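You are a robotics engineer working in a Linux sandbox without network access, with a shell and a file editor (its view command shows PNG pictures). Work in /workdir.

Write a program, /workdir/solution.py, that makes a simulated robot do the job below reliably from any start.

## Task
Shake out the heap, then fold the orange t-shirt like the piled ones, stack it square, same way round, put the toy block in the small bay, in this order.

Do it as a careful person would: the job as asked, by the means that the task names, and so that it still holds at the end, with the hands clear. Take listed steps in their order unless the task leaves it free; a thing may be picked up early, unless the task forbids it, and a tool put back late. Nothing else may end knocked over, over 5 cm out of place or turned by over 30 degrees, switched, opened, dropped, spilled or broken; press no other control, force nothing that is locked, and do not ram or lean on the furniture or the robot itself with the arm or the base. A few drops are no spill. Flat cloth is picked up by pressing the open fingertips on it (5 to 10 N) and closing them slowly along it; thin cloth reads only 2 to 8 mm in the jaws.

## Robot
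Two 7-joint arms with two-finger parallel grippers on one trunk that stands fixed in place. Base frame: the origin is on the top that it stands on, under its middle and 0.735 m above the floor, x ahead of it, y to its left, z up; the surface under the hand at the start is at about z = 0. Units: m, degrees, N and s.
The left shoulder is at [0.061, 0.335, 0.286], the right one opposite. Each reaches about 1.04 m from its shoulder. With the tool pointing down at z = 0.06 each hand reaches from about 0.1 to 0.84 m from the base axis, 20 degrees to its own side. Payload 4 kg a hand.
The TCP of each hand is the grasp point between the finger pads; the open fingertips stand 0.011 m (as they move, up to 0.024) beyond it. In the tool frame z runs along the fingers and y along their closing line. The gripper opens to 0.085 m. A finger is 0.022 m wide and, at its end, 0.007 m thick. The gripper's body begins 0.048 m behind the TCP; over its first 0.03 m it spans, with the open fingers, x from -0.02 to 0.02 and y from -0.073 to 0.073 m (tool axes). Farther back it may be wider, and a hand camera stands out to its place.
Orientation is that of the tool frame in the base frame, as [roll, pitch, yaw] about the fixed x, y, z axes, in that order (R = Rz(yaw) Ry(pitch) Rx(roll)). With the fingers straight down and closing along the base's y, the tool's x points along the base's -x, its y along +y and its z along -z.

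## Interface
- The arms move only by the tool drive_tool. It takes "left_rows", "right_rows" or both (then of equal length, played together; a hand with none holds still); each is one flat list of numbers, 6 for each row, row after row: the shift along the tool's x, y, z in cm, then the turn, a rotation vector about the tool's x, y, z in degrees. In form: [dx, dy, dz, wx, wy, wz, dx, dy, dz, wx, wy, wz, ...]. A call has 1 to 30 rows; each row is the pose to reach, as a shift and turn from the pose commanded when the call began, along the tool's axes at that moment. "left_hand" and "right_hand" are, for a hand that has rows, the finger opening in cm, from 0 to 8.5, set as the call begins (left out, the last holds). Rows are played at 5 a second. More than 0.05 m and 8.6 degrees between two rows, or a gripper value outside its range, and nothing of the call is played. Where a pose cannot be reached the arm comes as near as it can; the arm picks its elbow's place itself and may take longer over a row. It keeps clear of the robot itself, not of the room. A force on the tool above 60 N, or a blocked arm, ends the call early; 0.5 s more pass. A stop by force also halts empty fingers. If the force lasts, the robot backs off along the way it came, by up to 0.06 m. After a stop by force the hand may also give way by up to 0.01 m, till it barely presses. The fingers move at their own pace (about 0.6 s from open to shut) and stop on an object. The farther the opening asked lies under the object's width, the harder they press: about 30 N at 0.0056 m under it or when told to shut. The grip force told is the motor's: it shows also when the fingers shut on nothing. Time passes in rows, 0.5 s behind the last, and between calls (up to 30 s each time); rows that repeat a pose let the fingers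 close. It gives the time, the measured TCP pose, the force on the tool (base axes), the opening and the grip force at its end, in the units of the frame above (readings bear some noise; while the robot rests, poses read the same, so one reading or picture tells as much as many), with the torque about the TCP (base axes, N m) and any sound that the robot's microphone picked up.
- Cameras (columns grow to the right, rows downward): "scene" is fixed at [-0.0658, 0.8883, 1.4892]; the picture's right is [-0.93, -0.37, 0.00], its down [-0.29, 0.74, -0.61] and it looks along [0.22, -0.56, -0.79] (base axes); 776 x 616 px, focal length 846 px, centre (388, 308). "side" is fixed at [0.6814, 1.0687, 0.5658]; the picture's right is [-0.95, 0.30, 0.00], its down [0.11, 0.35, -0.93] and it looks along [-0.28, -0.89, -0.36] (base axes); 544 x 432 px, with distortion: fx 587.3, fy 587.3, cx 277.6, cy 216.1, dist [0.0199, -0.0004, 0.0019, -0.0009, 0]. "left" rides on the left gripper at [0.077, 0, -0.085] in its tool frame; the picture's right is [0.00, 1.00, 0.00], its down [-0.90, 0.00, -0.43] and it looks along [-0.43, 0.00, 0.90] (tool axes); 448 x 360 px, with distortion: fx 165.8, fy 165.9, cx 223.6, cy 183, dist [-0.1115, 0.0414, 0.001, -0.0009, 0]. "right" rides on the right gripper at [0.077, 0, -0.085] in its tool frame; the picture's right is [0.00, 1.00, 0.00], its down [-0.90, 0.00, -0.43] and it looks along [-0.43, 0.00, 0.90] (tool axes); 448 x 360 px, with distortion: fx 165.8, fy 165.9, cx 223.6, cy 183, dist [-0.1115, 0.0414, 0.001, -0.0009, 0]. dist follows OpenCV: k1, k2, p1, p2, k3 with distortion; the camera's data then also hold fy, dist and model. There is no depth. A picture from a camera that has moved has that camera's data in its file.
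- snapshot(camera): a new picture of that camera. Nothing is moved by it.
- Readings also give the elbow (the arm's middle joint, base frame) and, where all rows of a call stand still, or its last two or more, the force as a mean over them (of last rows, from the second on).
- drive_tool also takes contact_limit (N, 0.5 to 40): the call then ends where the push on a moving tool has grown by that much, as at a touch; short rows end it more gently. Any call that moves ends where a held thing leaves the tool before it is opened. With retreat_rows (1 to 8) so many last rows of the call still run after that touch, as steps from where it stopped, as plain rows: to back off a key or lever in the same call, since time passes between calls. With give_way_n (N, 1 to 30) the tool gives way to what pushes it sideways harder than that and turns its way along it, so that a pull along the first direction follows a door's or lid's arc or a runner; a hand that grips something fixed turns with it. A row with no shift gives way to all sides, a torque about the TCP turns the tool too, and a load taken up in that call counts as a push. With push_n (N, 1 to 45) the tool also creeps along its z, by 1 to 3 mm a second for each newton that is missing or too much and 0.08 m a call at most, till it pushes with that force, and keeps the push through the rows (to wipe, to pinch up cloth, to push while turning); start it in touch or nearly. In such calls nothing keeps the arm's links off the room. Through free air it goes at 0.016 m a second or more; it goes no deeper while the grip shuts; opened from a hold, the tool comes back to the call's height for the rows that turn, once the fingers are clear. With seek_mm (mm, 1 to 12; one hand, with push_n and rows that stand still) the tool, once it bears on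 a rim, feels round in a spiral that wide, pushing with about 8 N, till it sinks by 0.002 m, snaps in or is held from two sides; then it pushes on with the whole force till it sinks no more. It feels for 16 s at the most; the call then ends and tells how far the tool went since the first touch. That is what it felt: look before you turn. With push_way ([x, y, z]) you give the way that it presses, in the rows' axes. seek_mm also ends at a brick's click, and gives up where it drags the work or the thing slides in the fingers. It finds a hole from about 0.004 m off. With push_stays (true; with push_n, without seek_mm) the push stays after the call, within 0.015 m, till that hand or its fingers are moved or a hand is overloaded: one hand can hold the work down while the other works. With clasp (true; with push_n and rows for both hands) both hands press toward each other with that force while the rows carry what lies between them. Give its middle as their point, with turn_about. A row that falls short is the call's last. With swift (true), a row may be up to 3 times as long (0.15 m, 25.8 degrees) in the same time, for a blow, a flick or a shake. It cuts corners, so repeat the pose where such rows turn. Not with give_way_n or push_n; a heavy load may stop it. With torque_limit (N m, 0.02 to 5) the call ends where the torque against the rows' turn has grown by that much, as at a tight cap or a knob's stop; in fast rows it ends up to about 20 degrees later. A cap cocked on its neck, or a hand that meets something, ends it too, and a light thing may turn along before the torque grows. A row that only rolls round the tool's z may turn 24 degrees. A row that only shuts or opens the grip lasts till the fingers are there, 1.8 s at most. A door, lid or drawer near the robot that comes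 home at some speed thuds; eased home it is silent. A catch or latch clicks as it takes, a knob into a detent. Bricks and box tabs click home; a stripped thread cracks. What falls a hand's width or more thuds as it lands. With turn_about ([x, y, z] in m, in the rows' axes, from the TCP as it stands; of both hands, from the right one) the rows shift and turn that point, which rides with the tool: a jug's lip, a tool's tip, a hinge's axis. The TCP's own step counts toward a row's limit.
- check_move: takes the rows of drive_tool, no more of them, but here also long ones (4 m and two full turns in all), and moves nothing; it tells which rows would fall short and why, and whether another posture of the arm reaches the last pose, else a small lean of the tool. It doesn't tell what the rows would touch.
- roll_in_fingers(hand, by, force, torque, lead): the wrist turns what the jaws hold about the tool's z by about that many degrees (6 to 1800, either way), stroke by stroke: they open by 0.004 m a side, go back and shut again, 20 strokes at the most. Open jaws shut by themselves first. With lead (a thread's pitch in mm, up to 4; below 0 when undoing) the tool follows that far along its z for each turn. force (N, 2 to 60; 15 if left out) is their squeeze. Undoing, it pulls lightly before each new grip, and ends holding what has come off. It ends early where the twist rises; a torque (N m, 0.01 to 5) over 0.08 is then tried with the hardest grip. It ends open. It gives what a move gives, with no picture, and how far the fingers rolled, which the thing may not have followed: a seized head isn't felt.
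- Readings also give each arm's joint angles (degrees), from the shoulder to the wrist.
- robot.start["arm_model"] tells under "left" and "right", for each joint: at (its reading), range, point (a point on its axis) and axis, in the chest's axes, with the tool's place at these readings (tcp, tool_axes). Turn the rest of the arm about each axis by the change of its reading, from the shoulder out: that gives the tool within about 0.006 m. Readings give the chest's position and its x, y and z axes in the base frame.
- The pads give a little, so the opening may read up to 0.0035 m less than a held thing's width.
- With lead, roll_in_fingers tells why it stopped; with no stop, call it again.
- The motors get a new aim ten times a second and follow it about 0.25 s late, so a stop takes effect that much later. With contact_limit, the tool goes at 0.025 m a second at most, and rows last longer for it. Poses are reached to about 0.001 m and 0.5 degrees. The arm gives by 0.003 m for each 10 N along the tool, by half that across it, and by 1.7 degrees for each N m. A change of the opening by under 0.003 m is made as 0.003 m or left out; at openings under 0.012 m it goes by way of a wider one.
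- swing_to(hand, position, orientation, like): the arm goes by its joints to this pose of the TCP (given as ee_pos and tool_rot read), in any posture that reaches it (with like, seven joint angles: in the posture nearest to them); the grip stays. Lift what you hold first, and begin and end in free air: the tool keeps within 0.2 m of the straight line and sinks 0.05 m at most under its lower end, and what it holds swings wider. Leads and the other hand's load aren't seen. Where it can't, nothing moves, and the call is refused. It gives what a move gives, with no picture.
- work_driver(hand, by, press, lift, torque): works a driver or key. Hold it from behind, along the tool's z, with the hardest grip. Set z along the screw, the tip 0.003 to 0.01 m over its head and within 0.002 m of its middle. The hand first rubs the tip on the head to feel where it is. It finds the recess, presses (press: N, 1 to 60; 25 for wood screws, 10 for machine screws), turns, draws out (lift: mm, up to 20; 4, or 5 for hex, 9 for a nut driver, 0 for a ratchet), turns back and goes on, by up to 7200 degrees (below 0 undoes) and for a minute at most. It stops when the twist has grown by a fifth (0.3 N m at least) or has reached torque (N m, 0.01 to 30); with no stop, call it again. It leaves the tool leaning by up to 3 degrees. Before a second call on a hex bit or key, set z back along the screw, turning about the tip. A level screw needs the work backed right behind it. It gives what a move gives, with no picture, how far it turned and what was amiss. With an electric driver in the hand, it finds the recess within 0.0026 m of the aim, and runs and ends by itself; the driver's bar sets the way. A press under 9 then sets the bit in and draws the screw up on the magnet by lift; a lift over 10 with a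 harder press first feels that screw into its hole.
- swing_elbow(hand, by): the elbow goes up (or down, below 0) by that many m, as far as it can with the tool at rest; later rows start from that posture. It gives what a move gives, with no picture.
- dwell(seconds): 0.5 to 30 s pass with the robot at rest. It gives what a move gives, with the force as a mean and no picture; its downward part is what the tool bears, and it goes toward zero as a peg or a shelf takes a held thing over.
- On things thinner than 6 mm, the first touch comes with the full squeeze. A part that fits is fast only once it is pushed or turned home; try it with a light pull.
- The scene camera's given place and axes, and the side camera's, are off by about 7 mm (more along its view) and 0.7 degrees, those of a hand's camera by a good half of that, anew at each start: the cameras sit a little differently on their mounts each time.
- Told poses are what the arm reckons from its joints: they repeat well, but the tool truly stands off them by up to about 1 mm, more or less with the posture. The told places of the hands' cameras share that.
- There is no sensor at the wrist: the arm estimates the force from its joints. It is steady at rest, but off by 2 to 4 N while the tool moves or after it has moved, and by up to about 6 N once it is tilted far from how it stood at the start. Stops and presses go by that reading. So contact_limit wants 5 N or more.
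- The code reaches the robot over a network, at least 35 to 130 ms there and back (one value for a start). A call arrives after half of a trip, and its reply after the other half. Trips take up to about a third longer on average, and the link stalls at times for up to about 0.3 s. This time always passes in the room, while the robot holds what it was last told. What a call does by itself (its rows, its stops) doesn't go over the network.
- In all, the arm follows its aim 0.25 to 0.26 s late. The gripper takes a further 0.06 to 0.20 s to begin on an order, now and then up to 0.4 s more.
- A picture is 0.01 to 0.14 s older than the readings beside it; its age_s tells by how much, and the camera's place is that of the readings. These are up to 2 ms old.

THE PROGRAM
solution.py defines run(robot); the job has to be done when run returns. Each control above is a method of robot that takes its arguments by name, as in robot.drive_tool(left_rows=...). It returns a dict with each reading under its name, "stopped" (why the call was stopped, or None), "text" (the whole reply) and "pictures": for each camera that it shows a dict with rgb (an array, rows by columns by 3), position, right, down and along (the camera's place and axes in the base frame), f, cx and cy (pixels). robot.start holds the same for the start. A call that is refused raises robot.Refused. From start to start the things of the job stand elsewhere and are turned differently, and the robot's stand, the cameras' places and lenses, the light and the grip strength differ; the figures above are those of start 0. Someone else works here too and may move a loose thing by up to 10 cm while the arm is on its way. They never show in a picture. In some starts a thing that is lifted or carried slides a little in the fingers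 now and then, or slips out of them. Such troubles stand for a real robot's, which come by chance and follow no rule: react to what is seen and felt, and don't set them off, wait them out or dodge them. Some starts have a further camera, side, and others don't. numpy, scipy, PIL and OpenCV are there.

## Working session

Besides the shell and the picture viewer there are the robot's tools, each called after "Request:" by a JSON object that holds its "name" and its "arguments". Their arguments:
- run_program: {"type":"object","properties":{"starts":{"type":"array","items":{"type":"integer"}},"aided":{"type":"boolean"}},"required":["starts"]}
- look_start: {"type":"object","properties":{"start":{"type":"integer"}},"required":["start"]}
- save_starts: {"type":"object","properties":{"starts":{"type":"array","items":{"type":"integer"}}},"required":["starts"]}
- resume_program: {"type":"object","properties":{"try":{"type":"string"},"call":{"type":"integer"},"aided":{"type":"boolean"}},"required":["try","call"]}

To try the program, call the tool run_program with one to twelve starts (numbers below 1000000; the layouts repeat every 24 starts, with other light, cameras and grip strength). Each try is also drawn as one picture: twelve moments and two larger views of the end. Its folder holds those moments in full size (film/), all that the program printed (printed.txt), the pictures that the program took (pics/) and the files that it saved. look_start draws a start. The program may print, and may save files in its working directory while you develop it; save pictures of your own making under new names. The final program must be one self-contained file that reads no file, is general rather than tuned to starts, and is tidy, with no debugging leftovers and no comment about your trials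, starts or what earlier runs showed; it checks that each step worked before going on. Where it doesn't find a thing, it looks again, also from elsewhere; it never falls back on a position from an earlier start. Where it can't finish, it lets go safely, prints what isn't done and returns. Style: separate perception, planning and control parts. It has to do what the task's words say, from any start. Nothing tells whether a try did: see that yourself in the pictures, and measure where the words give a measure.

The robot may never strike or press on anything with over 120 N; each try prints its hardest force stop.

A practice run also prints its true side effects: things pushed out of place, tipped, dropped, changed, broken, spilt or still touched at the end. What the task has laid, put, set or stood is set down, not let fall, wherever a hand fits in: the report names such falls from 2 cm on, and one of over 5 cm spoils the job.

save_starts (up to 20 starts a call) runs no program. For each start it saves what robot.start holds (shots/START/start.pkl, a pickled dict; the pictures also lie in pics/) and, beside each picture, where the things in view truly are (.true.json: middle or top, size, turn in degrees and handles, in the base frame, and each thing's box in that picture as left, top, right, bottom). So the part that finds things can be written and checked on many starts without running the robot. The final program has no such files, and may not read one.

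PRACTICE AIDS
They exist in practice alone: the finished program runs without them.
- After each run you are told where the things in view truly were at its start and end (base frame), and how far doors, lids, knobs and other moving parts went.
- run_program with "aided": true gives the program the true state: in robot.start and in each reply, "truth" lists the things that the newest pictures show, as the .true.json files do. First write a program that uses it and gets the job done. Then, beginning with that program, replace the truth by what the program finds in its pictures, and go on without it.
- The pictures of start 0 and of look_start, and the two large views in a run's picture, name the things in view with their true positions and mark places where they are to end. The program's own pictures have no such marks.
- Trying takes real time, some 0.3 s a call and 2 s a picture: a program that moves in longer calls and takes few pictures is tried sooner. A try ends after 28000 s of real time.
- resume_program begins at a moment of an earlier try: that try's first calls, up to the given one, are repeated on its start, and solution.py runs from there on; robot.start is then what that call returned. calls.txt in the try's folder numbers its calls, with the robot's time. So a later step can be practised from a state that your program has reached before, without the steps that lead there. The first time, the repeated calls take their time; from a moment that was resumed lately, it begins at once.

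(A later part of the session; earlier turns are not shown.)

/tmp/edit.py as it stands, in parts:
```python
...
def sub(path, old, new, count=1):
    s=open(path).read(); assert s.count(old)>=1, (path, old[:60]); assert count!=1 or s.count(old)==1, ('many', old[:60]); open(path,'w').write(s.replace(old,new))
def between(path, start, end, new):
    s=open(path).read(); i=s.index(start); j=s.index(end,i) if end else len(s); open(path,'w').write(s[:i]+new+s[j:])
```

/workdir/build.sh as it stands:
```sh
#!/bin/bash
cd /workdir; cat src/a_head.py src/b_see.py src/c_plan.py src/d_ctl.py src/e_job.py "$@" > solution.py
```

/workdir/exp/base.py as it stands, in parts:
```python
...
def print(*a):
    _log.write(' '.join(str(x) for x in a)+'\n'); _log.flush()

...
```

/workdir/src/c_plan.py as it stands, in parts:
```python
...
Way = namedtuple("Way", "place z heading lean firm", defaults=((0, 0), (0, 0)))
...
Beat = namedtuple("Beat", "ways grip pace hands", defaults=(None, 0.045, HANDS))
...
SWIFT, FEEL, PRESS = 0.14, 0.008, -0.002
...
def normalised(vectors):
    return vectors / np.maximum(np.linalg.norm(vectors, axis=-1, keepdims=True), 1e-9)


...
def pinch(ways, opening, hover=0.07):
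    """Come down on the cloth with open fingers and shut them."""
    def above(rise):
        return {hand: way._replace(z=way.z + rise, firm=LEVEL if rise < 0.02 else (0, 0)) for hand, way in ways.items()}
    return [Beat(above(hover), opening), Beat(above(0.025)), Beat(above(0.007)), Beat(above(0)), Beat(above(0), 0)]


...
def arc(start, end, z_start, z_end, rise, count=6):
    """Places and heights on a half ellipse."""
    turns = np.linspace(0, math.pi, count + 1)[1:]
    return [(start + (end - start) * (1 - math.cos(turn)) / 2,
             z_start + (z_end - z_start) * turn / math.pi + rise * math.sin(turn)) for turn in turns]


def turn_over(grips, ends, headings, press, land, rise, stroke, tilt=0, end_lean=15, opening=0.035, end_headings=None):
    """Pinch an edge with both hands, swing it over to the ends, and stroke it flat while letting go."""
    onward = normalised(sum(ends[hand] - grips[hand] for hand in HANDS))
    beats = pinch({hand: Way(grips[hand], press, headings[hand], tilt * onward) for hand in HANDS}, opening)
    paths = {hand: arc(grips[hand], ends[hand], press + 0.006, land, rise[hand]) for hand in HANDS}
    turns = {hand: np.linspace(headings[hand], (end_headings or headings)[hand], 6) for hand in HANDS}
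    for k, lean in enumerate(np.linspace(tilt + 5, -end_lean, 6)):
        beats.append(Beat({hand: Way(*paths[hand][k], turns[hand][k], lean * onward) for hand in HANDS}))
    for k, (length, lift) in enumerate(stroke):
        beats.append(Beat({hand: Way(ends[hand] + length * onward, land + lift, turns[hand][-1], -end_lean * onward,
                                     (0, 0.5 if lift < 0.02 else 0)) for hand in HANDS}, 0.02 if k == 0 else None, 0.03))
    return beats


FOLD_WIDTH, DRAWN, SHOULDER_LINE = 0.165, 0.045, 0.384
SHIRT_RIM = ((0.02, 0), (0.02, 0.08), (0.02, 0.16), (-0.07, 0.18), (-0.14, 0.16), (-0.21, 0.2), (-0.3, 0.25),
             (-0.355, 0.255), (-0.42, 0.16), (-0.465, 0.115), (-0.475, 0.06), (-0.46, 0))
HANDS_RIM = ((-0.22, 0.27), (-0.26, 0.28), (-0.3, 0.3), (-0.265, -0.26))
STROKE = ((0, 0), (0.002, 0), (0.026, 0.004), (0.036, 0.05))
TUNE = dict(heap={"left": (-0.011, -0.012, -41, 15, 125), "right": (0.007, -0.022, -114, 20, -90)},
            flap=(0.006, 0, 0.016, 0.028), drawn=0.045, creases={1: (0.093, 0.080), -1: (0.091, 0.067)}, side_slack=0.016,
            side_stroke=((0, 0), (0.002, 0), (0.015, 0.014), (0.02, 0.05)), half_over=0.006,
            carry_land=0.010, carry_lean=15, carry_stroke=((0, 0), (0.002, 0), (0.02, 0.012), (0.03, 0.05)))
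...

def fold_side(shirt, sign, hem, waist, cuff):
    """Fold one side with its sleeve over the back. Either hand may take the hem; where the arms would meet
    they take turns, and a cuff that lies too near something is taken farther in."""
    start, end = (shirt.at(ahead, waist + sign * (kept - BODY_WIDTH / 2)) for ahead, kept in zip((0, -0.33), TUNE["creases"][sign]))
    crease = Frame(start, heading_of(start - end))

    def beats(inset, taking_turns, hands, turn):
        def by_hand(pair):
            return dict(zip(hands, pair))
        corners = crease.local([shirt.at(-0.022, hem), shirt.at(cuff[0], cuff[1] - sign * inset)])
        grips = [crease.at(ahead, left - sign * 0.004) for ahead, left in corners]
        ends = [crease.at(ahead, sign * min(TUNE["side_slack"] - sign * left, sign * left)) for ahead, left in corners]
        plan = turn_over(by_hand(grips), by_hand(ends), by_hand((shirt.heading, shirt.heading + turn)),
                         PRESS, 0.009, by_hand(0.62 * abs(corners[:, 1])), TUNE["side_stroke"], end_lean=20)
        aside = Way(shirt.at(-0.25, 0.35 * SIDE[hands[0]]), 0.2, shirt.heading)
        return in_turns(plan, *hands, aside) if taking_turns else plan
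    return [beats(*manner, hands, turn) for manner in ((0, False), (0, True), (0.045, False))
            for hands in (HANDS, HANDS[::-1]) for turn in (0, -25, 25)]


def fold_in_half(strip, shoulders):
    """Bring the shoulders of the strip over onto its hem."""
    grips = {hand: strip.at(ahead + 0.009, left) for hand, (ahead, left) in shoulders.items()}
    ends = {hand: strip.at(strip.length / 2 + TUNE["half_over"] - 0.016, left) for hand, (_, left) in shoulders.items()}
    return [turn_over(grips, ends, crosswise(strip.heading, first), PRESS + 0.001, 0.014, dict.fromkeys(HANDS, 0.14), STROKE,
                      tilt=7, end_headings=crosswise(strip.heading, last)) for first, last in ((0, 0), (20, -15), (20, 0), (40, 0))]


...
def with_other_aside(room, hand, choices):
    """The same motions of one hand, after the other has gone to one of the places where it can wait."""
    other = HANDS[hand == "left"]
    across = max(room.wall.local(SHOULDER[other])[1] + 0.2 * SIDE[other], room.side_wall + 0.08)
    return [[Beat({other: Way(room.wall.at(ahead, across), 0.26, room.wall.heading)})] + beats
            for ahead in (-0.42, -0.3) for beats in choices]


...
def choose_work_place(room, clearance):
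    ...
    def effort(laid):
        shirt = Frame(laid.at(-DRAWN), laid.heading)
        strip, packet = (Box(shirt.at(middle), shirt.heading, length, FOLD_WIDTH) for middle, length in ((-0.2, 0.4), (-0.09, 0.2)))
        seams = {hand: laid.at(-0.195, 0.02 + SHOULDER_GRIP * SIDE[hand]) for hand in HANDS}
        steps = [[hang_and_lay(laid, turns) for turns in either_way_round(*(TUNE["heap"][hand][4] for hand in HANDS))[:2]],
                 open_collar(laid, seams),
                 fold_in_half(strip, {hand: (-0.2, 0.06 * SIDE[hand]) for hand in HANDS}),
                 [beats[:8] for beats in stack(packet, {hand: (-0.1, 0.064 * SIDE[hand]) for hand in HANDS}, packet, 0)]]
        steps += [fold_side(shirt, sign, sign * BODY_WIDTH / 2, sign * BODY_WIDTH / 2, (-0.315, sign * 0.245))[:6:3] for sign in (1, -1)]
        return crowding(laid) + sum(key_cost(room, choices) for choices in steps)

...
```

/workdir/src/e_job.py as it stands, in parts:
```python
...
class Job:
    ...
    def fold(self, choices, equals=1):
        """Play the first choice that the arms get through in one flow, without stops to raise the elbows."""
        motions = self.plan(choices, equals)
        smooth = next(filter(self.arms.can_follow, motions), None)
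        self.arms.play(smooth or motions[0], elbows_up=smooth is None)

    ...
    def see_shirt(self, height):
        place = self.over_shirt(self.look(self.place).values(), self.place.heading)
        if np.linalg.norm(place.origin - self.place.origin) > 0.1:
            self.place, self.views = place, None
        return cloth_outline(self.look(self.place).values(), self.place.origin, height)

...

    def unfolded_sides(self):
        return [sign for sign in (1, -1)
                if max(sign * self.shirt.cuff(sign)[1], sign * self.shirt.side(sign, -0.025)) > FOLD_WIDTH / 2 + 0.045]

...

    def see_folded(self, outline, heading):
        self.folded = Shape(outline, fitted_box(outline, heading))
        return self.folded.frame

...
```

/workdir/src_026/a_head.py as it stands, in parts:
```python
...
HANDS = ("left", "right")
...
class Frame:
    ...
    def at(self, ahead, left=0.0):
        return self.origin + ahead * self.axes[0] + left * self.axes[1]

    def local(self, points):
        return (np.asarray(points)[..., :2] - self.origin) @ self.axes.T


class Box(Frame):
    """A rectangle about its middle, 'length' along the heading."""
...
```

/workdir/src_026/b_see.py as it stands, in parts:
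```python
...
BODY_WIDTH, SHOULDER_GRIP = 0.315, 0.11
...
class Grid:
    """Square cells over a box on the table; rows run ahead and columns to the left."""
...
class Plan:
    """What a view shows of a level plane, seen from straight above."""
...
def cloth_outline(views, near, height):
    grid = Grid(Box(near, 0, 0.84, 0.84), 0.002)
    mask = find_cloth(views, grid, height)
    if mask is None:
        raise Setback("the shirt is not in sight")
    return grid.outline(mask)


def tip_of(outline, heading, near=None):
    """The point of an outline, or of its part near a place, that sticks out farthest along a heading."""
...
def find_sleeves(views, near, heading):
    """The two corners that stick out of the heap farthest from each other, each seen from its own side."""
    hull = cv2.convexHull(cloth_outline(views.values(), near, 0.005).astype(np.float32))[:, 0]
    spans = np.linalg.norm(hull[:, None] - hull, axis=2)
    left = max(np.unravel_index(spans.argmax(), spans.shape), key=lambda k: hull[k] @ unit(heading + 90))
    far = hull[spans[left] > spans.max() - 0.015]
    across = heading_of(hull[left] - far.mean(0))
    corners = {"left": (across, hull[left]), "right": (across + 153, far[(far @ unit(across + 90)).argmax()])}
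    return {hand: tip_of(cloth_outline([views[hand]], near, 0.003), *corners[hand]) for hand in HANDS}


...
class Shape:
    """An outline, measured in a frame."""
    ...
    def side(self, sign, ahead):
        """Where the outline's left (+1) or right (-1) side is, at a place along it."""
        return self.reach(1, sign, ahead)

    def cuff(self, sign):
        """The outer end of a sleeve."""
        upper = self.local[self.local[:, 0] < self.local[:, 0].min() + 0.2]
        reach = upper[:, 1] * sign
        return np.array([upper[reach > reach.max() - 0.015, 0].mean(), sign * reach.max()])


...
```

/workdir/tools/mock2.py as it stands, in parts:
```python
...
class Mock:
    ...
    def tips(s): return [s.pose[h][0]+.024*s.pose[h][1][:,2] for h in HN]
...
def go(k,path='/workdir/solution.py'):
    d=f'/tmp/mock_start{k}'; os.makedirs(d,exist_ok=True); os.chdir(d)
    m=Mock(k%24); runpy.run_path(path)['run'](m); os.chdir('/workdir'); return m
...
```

```bash
cd /workdir && cat exp/dbg.py exp/vary27.py exp/vary0.py; ls exp tools; cat /tmp/edit.py
```

```text
# ================= practice wrapper (not part of the final program)
import os, re, pickle, time, traceback
_log = open('log.txt', 'w')
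def log(*a):
    _log.write(' '.join(str(x) for x in a) + '\n'); _log.flush()
np.set_printoptions(precision=3, suppress=True, linewidth=200)

class Tap:
    def __init__(s, robot):
        s.r = robot; s.start = robot.start; s.Refused = robot.Refused; s.tag = 'x'; s.truth = {}; s.n = 0; s.note(robot.start); s.used = {}
    def note(s, r):
        t = r.get('truth') or []
        for th in (t.get('things', t) if isinstance(t, dict) else t):
            old = s.truth.get(th['name']); s.truth[th['name']] = th
            if old and 'centre' in th and 'orange' not in th['name'] and np.abs(np.subtract(old['centre'], th['centre'])).max() > 0.003: log('  MOVED', th['name'], old['centre'], th['centre'], th.get('yaw'), th.get('tilt'))
            if 'orange' in th['name'] and (not old or old['centre'] != th['centre']): log('  truth', th['centre'], th['own_corners'], th['neck'], th['lies_open'], th['top_z'], th.get('corners'))
    def snapshot(s, camera):
        r = s.r.snapshot(camera=camera); s.n += 1; s.note(r); key = (s.tag, camera); s.used[key] = k = s.used.get(key, -1) + 1
        name = '%s%s_%s' % (s.tag, 'abcdefghijklmnopqrstuvwxyz'[k % 26] if k else '', camera); log('   #%d snap' % s.n, name)
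        pickle.dump(r['pictures'][camera], open(name + '.pkl', 'wb')); return r
    def __getattr__(s, name):
        def call(**k):
            t = time.time()
            try: r = getattr(s.r, name)(**k)
            except s.Refused as e: log('   REFUSED', name, {a: b for a, b in k.items() if 'rows' not in a}, str(e)[:300]); raise
            s.n += 1
            log('   #%d' % s.n, name, len(k.get('left_rows', [])) // 6, {a: (round(b, 3) if isinstance(b, float) else b) for a, b in k.items() if 'rows' not in a}, 't', r.get('time_s'), 'real %.0f' % (time.time() - t), r.get('stopped'))
            if 'left_ee_pos' in r:
                for h in HANDS: log('     ', h[0], r[h + '_ee_pos'], r[h + '_contact_force'], 'w', r[h + '_grip_width'], r[h + '_gripper_force'], np.round(r[h + '_joint angles']).astype(int))
            if name == 'check_move': log('      check', r['text'][:200].replace('\n', ' ')); return r
            extra = [l for l in r['text'].split('\n') if l and not l.startswith(('left_', 'right_', 'time_s', 'chest')) and 'joints allow' not in l]
            if extra: log('      !', extra)
            return r
        return call

def F(f): return 'None' if f is None else '%s %.1f' % (f.origin, f.heading) + (' %.3f x %.3f' % (f.length, f.width) if hasattr(f, 'length') else '')

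def explain(room, motion):
    g = globals(); real = g['penalty']; out = []
    names = 'far near j6 j7 az j2 straight flip shelf back side table pole fixed'.split()
    for k, b in enumerate(motion):
        B = {}; row = []
        for h in HANDS:
            got = []; g['penalty'] = lambda x: (got.append(float(np.max(x))), real(x))[1]
            B[h] = room.posture(h, b.ways[h][None])[0][0]; g['penalty'] = real
            row += ['%s.%s %.3f' % (h[0], n, v) for n, v in zip(names, got) if v > 0.008]
        d = np.linalg.norm(B['left'][:, None] - B['right'], axis=2) - RADII[:, None] - RADII
        if d.min() < 0.012: row.append('pair%s %.3f' % (list(map(int, np.unravel_index(d.argmin(), d.shape))), d.min()))
        if row: out.append('%d%s:' % (k, '*' if b.grip == 0 else '') + ' '.join(row))
    if out: log('     ?', ' | '.join(out))

_plan_motions, _run, TAP = plan_motions, run, None
def plan_motions(room, choices, start, reluctance):
    motions = _plan_motions(room, choices, start, reluctance); log(TAP.tag, 'strain 0', 'choices', len(choices), 'clear', len(motions)); return motions
_play = Arms.play
def play(arms, motion, elbows_up=True):
    if JOB and JOB[0].room: explain(JOB[0].room, motion)
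    for h in HANDS: log('    ', h[0], ' '.join('%d:%d,%d' % (b.ways[h][3], *np.rint(b.ways[h][4:])) + ('*' if b.grip == 0 else '') for b in motion))
    log('     elbows_up', elbows_up, 'alone' if len({b.hands for b in motion if b.grip is not None}) > 1 and TAP.tag == 'side' else ''); return _play(arms, motion, elbows_up)
Arms.play = play
JOB = []; _init = Job.__init__
def init(job, robot): _init(job, robot); JOB[:] = [job]
Job.__init__ = init

TAGS = dict(survey='sv', spread='spread', is_spread='s1', fold_side='side', is_narrow='s3', fold_in_half='half', is_halved='s4',
            stack='stack', is_stacked='s5', put_block_away='block', is_tidy='s6')
def traced(name):
    inner = getattr(Job, name)
    def outer(job, *a):
        outer_tag = TAP.tag; TAP.tag = TAGS[name]; t0 = time.process_time()
        try: r = inner(job, *a)
        except Setback as e: log('SETBACK', name, e); raise
        T = TAP.truth; note = ''
        if name == 'survey':
            note = ['cal', *(1000 * job.arms.offsets[h] for h in HANDS), 'wall', F(job.room.wall), 'side %.3f' % (job.room.wall.at(0, job.room.side_wall)[1]), 'block', F(job.block), 'pile', F(job.pile), 'tray', F(job.tray), 'laid', F(job.laid)]
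        if name == 'is_spread' and job.shirt: s = job.shirt; note = [F(s.frame), 'w %.3f len %.3f' % (s.width, s.length), 'twist %.0f' % wrap(s.frame.heading - job.sleeves.frame.heading), job.sleeves.apart, job.sleeves.shoulders_out, s.frame.local(list(job.sleeves.tips.values())).ravel()]
        if name == 'is_narrow': note = [job.shirt.cuff(1), job.shirt.cuff(-1), 'hem %.3f %.3f' % (job.shirt.side(1, -.025), job.shirt.side(-1, -.025))]
        if name in ('is_halved', 'is_stacked') and job.folded and (name == 'is_halved' or job.on_pile):
            loc = job.folded.local; b = job.folded.frame; note = [F(b), 'all', np.ptp(loc, axis=0), 'widths', np.array([np.ptp(loc[abs(loc[:, 0] - a * b.length) < 0.005, 1]) if (abs(loc[:, 0] - a * b.length) < 0.005).any() else 0 for a in np.linspace(-0.42, 0.42, 6)])]
            if name == 'is_stacked': note += ['off', job.pile.local(b.origin), '%.1f' % wrap(b.heading - job.pile.heading)]
        if name == 'stack' and 'folded teal t-shirt' not in T: note = ['pile true', F(job.pile)]
        if name == 'put_block_away': note = [F(job.block), job.in_bay]
        if name in ('survey', 'stack') and 'folded teal t-shirt' in T:
            t = T['folded teal t-shirt']; P = Frame(t['centre'], t['yaw'] + 90); note = list(note) + ['pile true', F(P), 'pile err', P.local(job.pile.origin), '%.1f' % wrap(job.pile.heading - P.heading), 'bay err', job.bay().origin - T['small bay']['top'][:2]]
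        log('=', name, r, *note, 'cpu %.1f' % (time.process_time() - t0)); TAP.tag = outer_tag; return r
    setattr(Job, name, outer)
for _name in TAGS: traced(_name)

def named(name, tag):
    inner = globals()[name]
    def outer(*a):
        if TAP.tag == 'spread': TAP.tag = tag
        return inner(*a)
    globals()[name] = outer
for _n, _t in (('shake_out', 'heap'), ('open_collar', 'flap'), ('close_collar', 'close'), ('shake_again', 'again')): named(_n, _t)

_drive = Arms.drive
def drive(arms, paths, **o):
    n = _drive(arms, paths, **o); log('      off', *(np.round(1000 * (arms.measured(h)[0] - arms.aim[h][0]), 1) for h in HANDS), *(['BALK', n, len(paths)] if n < len(paths) else [])); return n
Arms.drive = drive

_stays = Job.block_stays
def stays(job, view, leeway):
    before = job.block; r = _stays(job, view, leeway); t = TAP.truth.get('toy block', {})
    log('= stays', r, F(before), '->', F(job.block), 'true', t.get('centre'), t.get('yaw')); return r
Job.block_stays = stays

def run(robot):
    global TAP
    m = re.search(r'start(\d+)', os.getcwd()); number = int(m.group(1)) if m else 0
    TAP = Tap(robot); VARY(number // 24 % 12); log('tune', TUNE)
    try: _run(TAP)
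    except Exception: log('CRASH', traceback.format_exc()); print('crash')

L1, L2, L3 = (-0.012, -0.002, 0, -15), (-0.011, -0.012, -41, 15), (-0.012, -0.007, -20, 0)
HEAPS = [L1 + (125,), L1 + (150,), L2 + (125,), L2 + (150,), L3 + (125,), L3 + (150,)]
def VARY(k):
    TUNE['heap']['left'] = HEAPS[k % 6]
def _run(robot):
    job = Job(robot)
    if job.persist(job.is_surveyed, job.survey, 3): return
    job.persist(job.is_spread, job.spread, 2)

def VARY(k): pass
exp:
base.py
dbg.py
dry.py
dry2.py
e1.py
e2.py
e3.py
e4.py
job5.py
rooms.py
vary0.py
vary10.py
vary11.py
vary16.py
vary17.py
vary18.py
vary19.py
vary22.py
vary23.py
vary24.py
vary25.py
vary26.py
vary27.py

tools:
cal.py
cal2.py
chain.py
collar.py
crease.py
cyc.py
drawn.py
dry.py
ease.py
fin.py
first.py
flap.py
flap2.py
flaps16.py
flapsbig.py
flapsort.py
flare.py
geo.py
grips.py
half.py
heapgrip.py
joints.py
kin.py
mock.py
mock2.py
mont.py
neck.py
neckrow.py
overlay.py
place.py
rooms.py
s.py
seq.py
sidefolds.py
sides.py
st.py
stages.py
strips.py
swivel.py
v.py
import re
def sub(path, old, new, count=1):
    s=open(path).read(); assert s.count(old)>=1, (path, old[:60]); assert count!=1 or s.count(old)==1, ('many', old[:60]); open(path,'w').write(s.replace(old,new))
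def between(path, start, end, new):
    s=open(path).read(); i=s.index(start); j=s.index(end,i) if end else len(s); open(path,'w').write(s[:i]+new+s[j:])
```

```bash
cd /workdir && cat tools/fin.py tools/overlay.py tools/strips.py; ls runs | tail -40
```

```text
"""python -m tools.fin RUN [cols]: the end state on the pile: measures and a montage"""
from tools.s import *
from tools.stages import fused
import re,ast
S=mod()
def info(d):
    txt=open(d+'/log.txt').read(); L=txt.split('\n')
    T=[l for l in L if l.startswith('  truth')]
    P=re.findall(r'pile true \[(.*?)\] (\S+)',txt); P=S.Frame(np.array(P[-1][0].split(),float),float(P[-1][1])) if P else None
    t=None
    if T:
        m=re.match(r'  truth (\[.*?\]) (\[\[.*?\]\]) (\[.*?\]) (\S+) (\S+) (.*)',T[-1]); t=[np.array(ast.literal_eval(x)) for x in m.groups()]
    return txt,P,t
if __name__=='__main__':
  ims=[];lab=[]
  for d in dirs(int(sys.argv[1])):
    n=d.split('start')[-1]; txt,P,t=info(d); m=re.findall(r'= is_stacked (\w+) \[(.*?)\] (\S+) (\S+) x (\S+) all (\[.*?\]) widths (\[.*?\]) off (\[.*?\]) (\S+)',txt)
    if not m: print(n,'-'); continue
    m=m[-1]; row='%s %s %sx%s all %s w %s off %s %s'%(n,m[0][0],m[3][2:],m[4][2:],*[np.rint(1000*np.array(x[1:-1].split(),float)).astype(int) for x in m[5:8]],m[8])
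    B=S.Frame(np.array(m[1].split(),float),float(m[2])); F=P or B
    if t: c=F.local(t[5])*1000; row+=' | box %s neck %s top %d open %.2f'%(' '.join('%d,%d'%tuple(q) for q in c),np.rint(F.local(t[2])*1000).astype(int),t[4]*1000,t[3])
    print(row)
    f=sorted(glob.glob(d+'/s5*_right.pkl'))[0 if len(sys.argv)>3 else -1]; res=0.0009
    for f in sorted(glob.glob(d+'/s5*_right.pkl')): name=os.path.basename(f).split('_')[0]
    o=fused(d,name,(0.29,0.26),res,0.06,F.heading,F.origin); H,W=o.shape[:2]
    for l,w,c in ((.217,.178,(0,255,255)),):
        q=F.local(S.Box(F.origin,F.heading,l,w).corners()); cv2.polylines(o,[np.c_[W/2-q[:,1]/res,H/2-q[:,0]/res].astype(np.int32)],True,c,1,cv2.LINE_AA)
    if t:
        for q,col in [(t[2],(0,255,0))]+[(q,(255,0,0)) for q in t[5]]:
            a,b=F.local(q); cv2.circle(o,(int(W/2-b/res),int(H/2-a/res)),4,col,1,cv2.LINE_AA)
    ims.append(o); lab.append(n)
  cv2.imwrite('out/a.png',mont(ims,int(sys.argv[2]) if len(sys.argv)>2 else 4,1.0,lab))
"""python -m tools.overlay RUN..: outlines of the stacked shirts in their own frame, with proxies for neatness"""
from tools.s import *
import re
S=mod(); res=0.0005; W=560; im=np.full((W,2*W,3),255,np.uint8); acc=np.zeros((W,W)); N=0; R=[]
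px=lambda q:np.c_[W/2-q[:,1]/res,W/2-q[:,0]/res].astype(np.int32)
for run in sys.argv[1:]:
  for d in dirs(int(run)):
    txt=open(d+'/log.txt').read(); n=d.split('start')[-1]; fs=sorted(glob.glob(d+'/s5*_right.pkl'))
    if not fs: continue
    c=re.search(r'cal \[(.*?)\] \[(.*?)\]',txt); cal=np.array(c[2].split(),float)/1000
    P=re.findall(r'pile true \[(.*?)\] (\S+)',txt)[-1]; P=S.Frame(np.array(P[0].split(),float),float(P[1]))
    v=S.View(pk(fs[-1]),0.02,cal); g=S.Grid(S.Box(P.origin,P.heading,.36,.36),0.001); m=S.find_cloth([v],g,0.062); o=g.outline(m); B=S.fitted_box(o,P.heading); loc=B.local(o); pts=B.local(g.points[m])
    out=[loc[:,0].max()-B.length/2,loc[:,1].max()-B.width/2,-loc[:,0].min()-B.length/2,-loc[:,1].min()-B.width/2]
    lo,hi=np.percentile(pts,(2,98),axis=0); pout=[loc[:,0].max()-hi[0],loc[:,1].max()-hi[1],lo[0]-loc[:,0].min(),lo[1]-loc[:,1].min()]
    mb=S.bounding_box(o).facing(P.heading); fill=m.sum()*1e-6/mb.length/mb.width
    row=np.r_[1000*np.r_[B.length,B.width,mb.length,mb.width,hi-lo,out,pout,P.local(mb.origin)],100*fill,S.wrap(mb.heading-P.heading)]
    print(run,'%4s/%2d'%(n,int(n)%24),' '.join('%4.0f'%x for x in row))
    if abs(S.wrap(B.heading-P.heading))<7:
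        R.append(row); q=px(P.local(o)); cv2.polylines(im,[q],True,tuple(int(x) for x in np.random.randint(0,200,3)),1,cv2.LINE_AA); a=np.zeros((W,W),np.uint8); cv2.fillPoly(a,[q],1); acc+=a; N+=1
print('             fit  fit  min  min  pct  pct outF outL outB outR pF   pL   pB   pR  offA offL fill turn'); R=np.array(R); print('mean      ',' '.join('%4.0f'%x for x in R.mean(0))); print('sd        ',' '.join('%4.0f'%x for x in R.std(0)))
im[:,W:]=(255-200*acc/N)[...,None].astype(np.uint8)
for l,w,c in ((.229,.189,(0,0,255)),(.217,.178,(0,160,0))):
    for k in (0,W): cv2.polylines(im,[px(S.Box((0,0),0,l,w).corners())+(k,0)],True,c,1)
cv2.imwrite('out/a.png',im)
"""python -m tools.strips RUN [starts]: the shirt spread, after each side fold and halved"""
from tools.s import *
from tools.stages import fused
import re
S=mod(); ims=[]; res=float(os.environ.get('RES',0.0019)); cols=int(os.environ.get('COLS',2))
for d in dirs(int(sys.argv[1])):
    n=d.split('start')[-1]
    if sys.argv[2:] and n not in sys.argv[2:]: continue
    F=None; row=[]; seen=set()
    for l in open(d+'/log.txt'):
        if ' snap ' in l: name=l.split()[-1].split('_')[0]
        m=re.match(r'= is_spread True \[(.*?)\] (\S+)',l)
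        if m: F=S.Frame(np.array(m[1].split(),float),float(m[2]))
        if F and name not in seen and l.startswith(('= is_spread True','= is_narrow','= is_halved')):
            seen.add(name); k=len(row); w,c=[(0.53,0),(0.4,-0.065),(0.27,0),(0.27,0)][min(k,3)]
            o=fused(d,name,(0.48,w),res,0.004+0.003*k,F.heading+180,F.at(-0.205,c))
            if k>=2:
                for x in (-0.09,0.09): u=int((w/2+x)/res); o[::4,u]=(255,0,0)
            row.append(o)
    if row:
        o=np.hstack(row); W=int(1.48/res); o=np.pad(o,((0,0),(0,max(0,W-o.shape[1])),(0,0)))[:,:W].copy(); cv2.putText(o,n,(2,12),0,0.45,(0,0,255),1); ims.append(o)
cv2.imwrite('out/a.png',mont(ims,cols,1.0,['']*len(ims)))
024_start3089
024_start3099
024_start3124
024_start3149
025_start3173
025_start3197
025_start3221
025_start3245
025_start3269
025_start3293
025_start3328
025_start3352
025_start3376
025_start3400
025_start3424
025_start3448
026_start3461
026_start3485
026_start3509
026_start3533
026_start3557
026_start3581
026_start3609
026_start3633
026_start3657
026_start3681
026_start3705
026_start3729
027_start3752
027_start3775
027_start3795
027_start3832
027_start3846
027_start3882
027_start3889
027_start3928
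027_start3943
027_start3963
027_start3992
027_start4014
```

```bash
cd /workdir && python -m tools.fin 023 2>&1 | tail -20
```

```text
2599 -
2639 T 215x190 all [239 203] w [176 182 189 192 201 180] off [0 7] -1.7
2652 T 215x193 all [231 207] w [173 185 190 193 206 183] off [1 2] -5.4
2680 T 233x184 all [243 197] w [171 180 190 192 175 163] off [ 6 -8] 1.1
2696 T 210x180 all [226 205] w [164 167 176 183 197 186] off [0 3] -2.7
2734 T 215x183 all [231 190] w [179 182 184 186 179 169] off [4 3] -3.4
2739 T 227x203 all [234 213] w [192 193 198 212 210 194] off [4 2] -2.9
2761 T 219x194 all [232 205] w [191 190 188 197 200 193] off [5 4] 0.3
2786 T 216x190 all [231 204] w [175 182 192 191 195 195] off [1 4] -1.4
2817 T 220x195 all [234 207] w [178 184 192 204 206 188] off [4 0] -2.9
2849 T 207x153 all [232 176] w [149 148 152 155 166 164] off [  0 -11] -5.8
2877 T 213x187 all [230 198] w [185 182 185 193 191 185] off [12  3] 0.4
```

View /workdir/out/a.png

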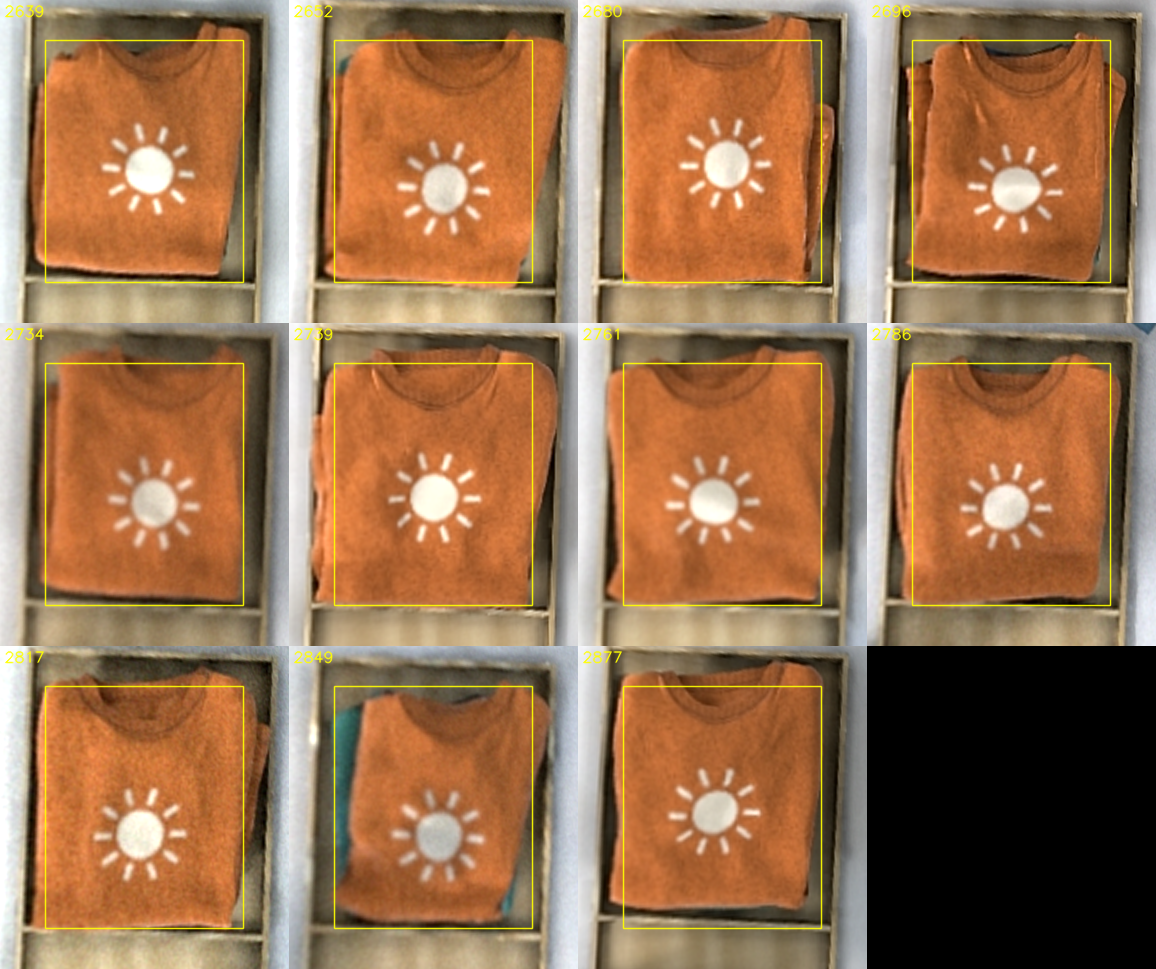

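```bash
cd /workdir && grep -n "SETBACK\|^= " runs/024_start2935/log.txt | cut -c1-220 | head -20; grep -n "SETBACK" runs/027_start*/log.txt | cut -c1-200
```

```text
44:= survey None cal [-0.602 -1.574  1.908] [ 2.1   -1.613 -0.103] wall [0.703 0.186] 44.3 side -0.124 block [0.018 0.148] 63.4 0.031 x 0.031 pile [ 0.563 -0.298] 51.2 0.211 x 0.172 tray [ 0.55  -0.319] -131.7 0.355 x 0.
55:= is_spread False [0.532 0.214] 46.4 w 0.152 len 0.154 twist -19 False True [-0.145  0.078 -0.083 -0.1  ] cpu 0.1
56:SETBACK spread the shirt is not in sight
81:= is_spread False [0.535 0.217] 45.5 w 0.154 len 0.156 twist -20 False True [-0.148  0.076 -0.082 -0.102] cpu 0.1
148:= spread None cpu 0.4
163:= is_spread False [0.483 0.196] 39.2 w 0.319 len 0.297 twist -5 True False [-0.301  0.227 -0.266 -0.222] cpu 0.1
195:= spread None cpu 0.2
210:= is_spread True [0.454 0.185] 42.3 w 0.318 len 0.400 twist 1 True True [-0.325  0.234 -0.331 -0.236] cpu 0.1
211:= is_narrow False [-0.319  0.235] [-0.319 -0.237] hem 0.156 -0.151 cpu 0.1
247:= fold_side None cpu 1.2
266:= is_narrow False [-0.315  0.075] [-0.318 -0.237] hem 0.085 -0.147 cpu 0.1
297:= fold_side None cpu 1.1
319:= is_narrow True [-0.297  0.091] [-0.289 -0.078] hem 0.071 -0.093 cpu 0.1
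320:= is_halved False [0.312 0.045] 40.4 0.404 x 0.146 all [0.411 0.178] widths [0.121 0.165 0.142 0.148 0.155 0.162] cpu 0.1
352:= fold_in_half None cpu 0.2
367:= is_halved True [0.416 0.134] 41.7 0.212 x 0.163 all [0.233 0.17 ] widths [0.164 0.163 0.163 0.165 0.164 0.115] cpu 0.1
368:= is_stacked False cpu 0.0
369:= is_halved True [0.416 0.134] 41.7 0.212 x 0.163 all [0.233 0.17 ] widths [0.164 0.163 0.163 0.165 0.164 0.115] cpu 0.1
422:= stack None pile true [ 0.563 -0.292] 50.0 pile err [-0.004 -0.004] 0.7 bay err [0.007 0.   ] cpu 0.4
451:= is_stacked True [ 0.566 -0.297] 48.0 0.228 x 0.196 all [0.238 0.208] widths [0.163 0.179 0.194 0.207 0.207 0.201] off [ 0.003 -0.001] -2.7 cpu 0.2
```

```bash
cd /workdir && python -m tools.strips 024 && echo ok
```

```text
ok
```

View /workdir/out/a.png

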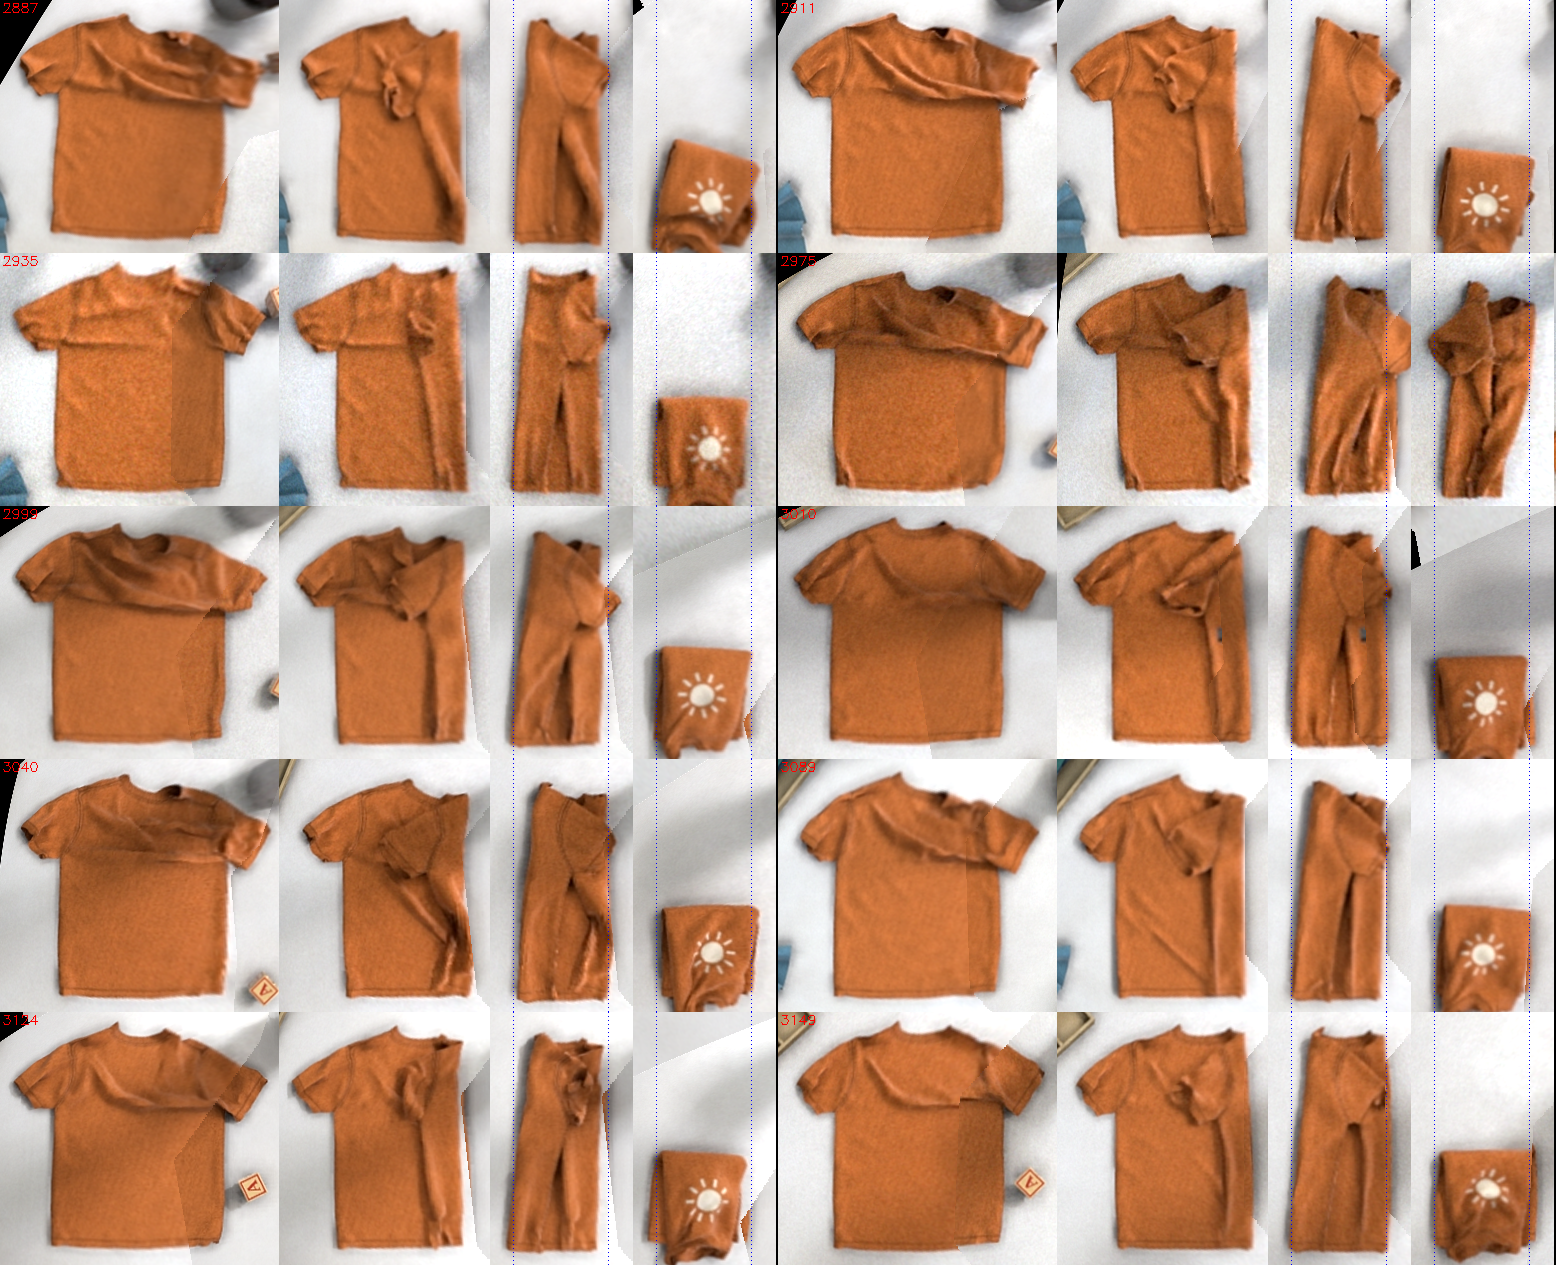

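```bash
cd /workdir && cp -r src src_027 && cat > /tmp/e.py <<'EOF'
exec(open('/tmp/edit.py').read())
P,B,J='src/c_plan.py','src/b_see.py','src/e_job.py'
sub(P,'"left": (-0.011, -0.012, -41, 15, 125)','"left": (-0.012, -0.002, 0, -15, 125)')
between(P,'def turn_over(','\n\nFOLD_WIDTH','''def turn_over(grips, ends, headings, press, land, rise, stroke, tilt=0, end_lean=15, opening=0.035, end_headings=None):
    """Pinch an edge at the grips, swing it over to the ends, and stroke it flat while letting go."""
    onward = normalised(sum(ends[hand] - grips[hand] for hand in grips))
    beats = pinch({hand: Way(grips[hand], press, headings[hand], tilt * onward) for hand in grips}, opening)
    paths = {hand: arc(grips[hand], ends[hand], press + 0.006, land, rise[hand]) for hand in grips}
    turns = {hand: np.linspace(headings[hand], (end_headings or headings)[hand], 6) for hand in grips}
    for k, lean in enumerate(np.linspace(tilt + 5, -end_lean, 6)):
        beats.append(Beat({hand: Way(*paths[hand][k], turns[hand][k], lean * onward) for hand in grips}))
    for k, (length, lift) in enumerate(stroke):
        beats.append(Beat({hand: Way(ends[hand] + length * onward, land + lift, turns[hand][-1], -end_lean * onward,
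                                     (0, 0.5 if lift < 0.02 else 0)) for hand in grips}, 0.02 if k == 0 else None, 0.03))
    return beats
''')
sub(P,'def fold_side(shirt, sign, hem, waist, cuff):','def fold_side(shirt, sign, waist, hem, cuff):')
sub(P,'crease.local([shirt.at(-0.022, hem), shirt','crease.local([shirt.at(*hem), shirt')
sub(P,'fold_side(shirt, sign, sign * BODY_WIDTH / 2, sign * BODY_WIDTH / 2, (-0.315, sign * 0.245))[:6:3] for sign in (1, -1)]',
 'fold_side(shirt, sign, sign * BODY_WIDTH / 2, (-0.022, sign * BODY_WIDTH / 2), (-0.315, sign * 0.245))[:6:3]\n                  for sign in (1, -1)]')
sub(P,'def fold_in_half(strip','''def tuck_in(room, shirt, sign, corner):
    """Fold back, with either hand, a single corner that still sticks out."""
    ahead, overhang = corner[0], sign * corner[1] - FOLD_WIDTH / 2
    grip, end = (shirt.at(ahead, sign * (FOLD_WIDTH / 2 + reach)) for reach in (overhang - 0.004, 0.01 - overhang))
    return [beats for hand in HANDS for beats in with_other_aside(room, hand, [turn_over(
        {hand: grip}, {hand: end}, {hand: shirt.heading}, PRESS, 0.012, {hand: 0.62 * overhang}, TUNE["side_stroke"])])]


def fold_in_half(strip''')
sub(B,'''    def cuff(self, sign):''','''    def hem_corner(self, sign):
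        return np.array([-0.022, self.side(sign, -0.025)])

    def cuff(self, sign):''')
sub(B,'''    return {hand: tip_of(cloth_outline([views[hand]], near, 0.003), *corners[hand]) for hand in HANDS}
''','''    tips = {}
    for hand, (outward, corner) in corners.items():
        in_sight = Plan(views[hand], Grid(Box(corner, 0, 0.06, 0.06), 0.01), 0.0).seen.all()
        tips[hand] = tip_of(cloth_outline([views[hand]] if in_sight else views.values(), near, 0.003), outward, corner)
    return tips
''')
between(J,'    def unfolded_sides','    def see_folded','''    def loose_sides(self):
        """The sides on which a hem corner or a cuff still sticks out, each with those corners."""
        sides = [(sign, [corner for corner in (self.shirt.hem_corner(sign), self.shirt.cuff(sign))
                         if sign * corner[1] > FOLD_WIDTH / 2 + 0.035]) for sign in (1, -1)]
        return [(sign, corners) for sign, corners in sides if corners]

    def is_narrow(self):
        self.shirt = Shape(self.see_shirt(0.006), self.shirt.frame)
        return not self.loose_sides()

    def fold_side(self):
        sign, corners = max(self.loose_sides(), key=lambda side: len(side[1]))
        if len(corners) == 1:
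            self.fold(tuck_in(self.room, self.shirt.frame, sign, *corners), 4)
        else:
            waist = sign * max(sign * self.shirt.side(sign, -0.1), BODY_WIDTH / 2 - 0.02)
            self.fold(fold_side(self.shirt.frame, sign, waist, *corners), 6)

''')
EOF
python /tmp/e.py && cat tools/mock2.py | head -60; python - <<'EOF'
import sys; sys.path.insert(0,'/workdir')
from tools.s import *
import re
S=mod()
d='/workdir/runs/024_start2935'
import glob
print(sorted(glob.glob(d+'/s1*pkl'))[:4], sorted(glob.glob(d+'/sv*pkl')))
EOF
```

```text
"""Kinematic stand-in with crude pictures: catches logic errors before a real try."""
from tools.s import *
from scipy.spatial.transform import Rotation as Rot
import runpy
HN=('left','right')
def fr(o,h):
    h=np.radians(h); A=np.array([[np.cos(h),np.sin(h)],[-np.sin(h),np.cos(h)]]); return lambda P: np.array(o[:2])+np.array(P,float)@A
def rect(l,w,c=0): return [(c+l/2,w/2),(c+l/2,-w/2),(c-l/2,-w/2),(c-l/2,w/2)]
def sym(P): return P+[(a,-b) for a,b in P[::-1]]
class Refused(Exception): pass
class Mock:
    Refused=Refused
    def __init__(s,i):
        s.start=start(i); s.T=truth(i); s.start['truth']=list(s.T.values()); s.t=0; s.stage=0; s.held=False; s.i=i
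        s.pose={h:(np.array(s.start[h+'_ee_pos']),Rot.from_euler('xyz',s.start[h+'_tool_rot'],degrees=True).as_matrix()) for h in HN}; s.w=dict.fromkeys(HN,0.085)
        S=mod(); s.wall=S.find_back_wall([S.View(p,0.085 if n in HN else None) for n,p in s.start['pictures'].items()])
        sh=s.T['orange t-shirt']; n=np.array(sh['neck'])-sh['centre']
        s.cloth=fr(sh['centre'],np.degrees(np.arctan2(n[1],n[0])))([(.086,-.096),(.129,-.019),(.08,.05),(0,.08),(-.092,.08),(-.09,0),(-.06,-.07)]); s.cz=0.005
        s.block=np.array(s.T['toy block']['centre'][:2]); s.byaw=s.T['toy block']['yaw']; s.rows=0
    def reply(s):
        r=dict(s.start); r['time_s']=round(s.t,1); r['text']=''; r['stopped']=None
        for h in HN:
            sh=np.array([.061,.335*(1 if h=='left' else -1),.286]); r[h+'_elbow']=sh+(0,0,.4); r[h+'_joint angles']=[0,30,0,80,0,80,0]
        for h in HN: r[h+'_ee_pos']=s.pose[h][0].round(4); r[h+'_tool_rot']=Rot.from_matrix(s.pose[h][1]).as_euler('xyz',degrees=True); r[h+'_grip_width']=s.w[h]
        return r
    def snapshot(s,camera):
        p=dict(s.start['pictures'][camera])
        if camera in HN:
            t,R=s.pose[camera]; p.update(position=t+R@[.077,0,-.085],right=R@[0,1,0],down=R@[-.9027,0,-.4302],along=R@[-.4302,0,.9027])
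            v,u=np.indices((360,448)); K=np.array([[p['f'],0,p['cx']],[0,p['fy'],p['cy']],[0,0,1]])
            xy=cv2.undistortPoints(np.c_[u.ravel(),v.ravel()].astype(float)[:,None],K,np.array(p['dist']))[:,0]
            d=p['along']+xy[:,:1]*p['right']+xy[:,1:]*p['down']; im=np.full((360*448,3),170,np.uint8)
            te=s.T['folded teal t-shirt']; P=fr(te['centre'],te['yaw']+90)
            polys=[(P(rect(.36,.25,-.031)),.018,(120,105,80)),(P(rect(.205,.172)),.04,(45,80,77)),(P(rect(.01,.07,.06)),.047,(38,68,66)),*[(fr(s.block,s.byaw)(rect(.04,.04)),z,(160,112,85)) for z in (.004,.022,.04)],(s.cloth,s.cz,(140,80,43))]+[(q,.005,(105,60,32)) for q in getattr(s,'lines',[])]
            for k,c in enumerate([(110,45,42),(150,130,60),(50,85,64),(50,72,98)]): polys.append((fr(s.wall.origin,s.wall.heading)(np.array(rect(.05,.06))+(0,.1*k-.15)),.03,c))
            for poly,z,c in polys:
                k=(z-p['position'][2])/np.minimum(d[:,2],-1e-3); X=p['position'][:2]+k[:,None]*d[:,:2]
                m=np.zeros((1200,2000),np.uint8); cv2.fillPoly(m,[np.rint((poly[:,::-1]+(1,.2))*1000).astype(np.int32)],1)
                I=np.rint((X+(.2,1))*1000).astype(int); ok=(I>=0).all(1)&(I<(1200,2000)).all(1); ok[ok]=m[I[ok,0],I[ok,1]]>0; im[ok]=c
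            p['rgb']=im.reshape(360,448,3)
        r=s.reply(); r['pictures']={camera:p}; return r
    def tips(s): return [s.pose[h][0]+.024*s.pose[h][1][:,2] for h in HN]
    def release(s):
        a,b=s.tips(); d=a-b; h=np.degrees(np.arctan2(d[1],d[0]))-90; s.stage+=1
        if s.stage==1:
            s.F=fr(fr((a+b)/2,h)([(.287,-.028)])[0],h-4); s.cloth=s.F(sym([(0,.157),(-.21,.157),(-.25,.235),(-.285,.23)])); s.lines=[s.F([(-.18,k*.07),(-.177,k*.07),(-.212,k*.15),(-.215,k*.15)]) for k in (1,-1)]
        if s.stage==2: F0=s.F; s.F=lambda P: F0(np.array(P,float)-(.04,0)); s.lines=[]; s.cloth=s.F(sym([(0,.157),(-.27,.157),(-.28,.21),(-.33,.24),(-.38,.16),(-.426,.055)]))
        if s.stage==3: s.cloth=s.F([(0,.09),(-.41,.09),(-.426,.05),(-.426,-.055),(-.38,-.16),(-.33,-.24),(-.28,-.21),(-.27,-.157),(0,-.157)])
        if s.stage==4: s.cloth=s.F(sym([(0,.09),(-.405,.09),(-.426,.055)])); s.cz=.008
        if s.stage==5: s.cloth=s.F(sym([(0.015,.055),(0,.09),(-.2,.09)])); s.cz=.015
        if s.stage==6: s.cloth=fr((a+b)/2,h)(rect(.21,.18,.09)); s.cz=.06
    def drive_tool(s,left_rows=None,right_rows=None,swift=False,left_hand=None,right_hand=None,**kw):
        rows={h:np.array(r).reshape(-1,6) for h,r in (('left',left_rows),('right',right_rows)) if r is not None}
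        g=dict(left=left_hand,right=right_hand)
        if s.held=='cloth' and sum(bool(g[h]) for h in HN)==1 and not getattr(s,'half',0): s.half=1
        elif s.held and any(g[h] for h in HN):
            s.half=0
            if s.held=='cloth': s.release()
            else: s.block=s.tips()[HN.index(s.held)][:2]
            s.held=False
['/workdir/runs/024_start2935/s1_left.pkl', '/workdir/runs/024_start2935/s1_right.pkl', '/workdir/runs/024_start2935/s1b_left.pkl', '/workdir/runs/024_start2935/s1b_right.pkl'] ['/workdir/runs/024_start2935/sv_left.pkl', '/workdir/runs/024_start2935/sv_right.pkl', '/workdir/runs/024_start2935/svb_right.pkl']
```

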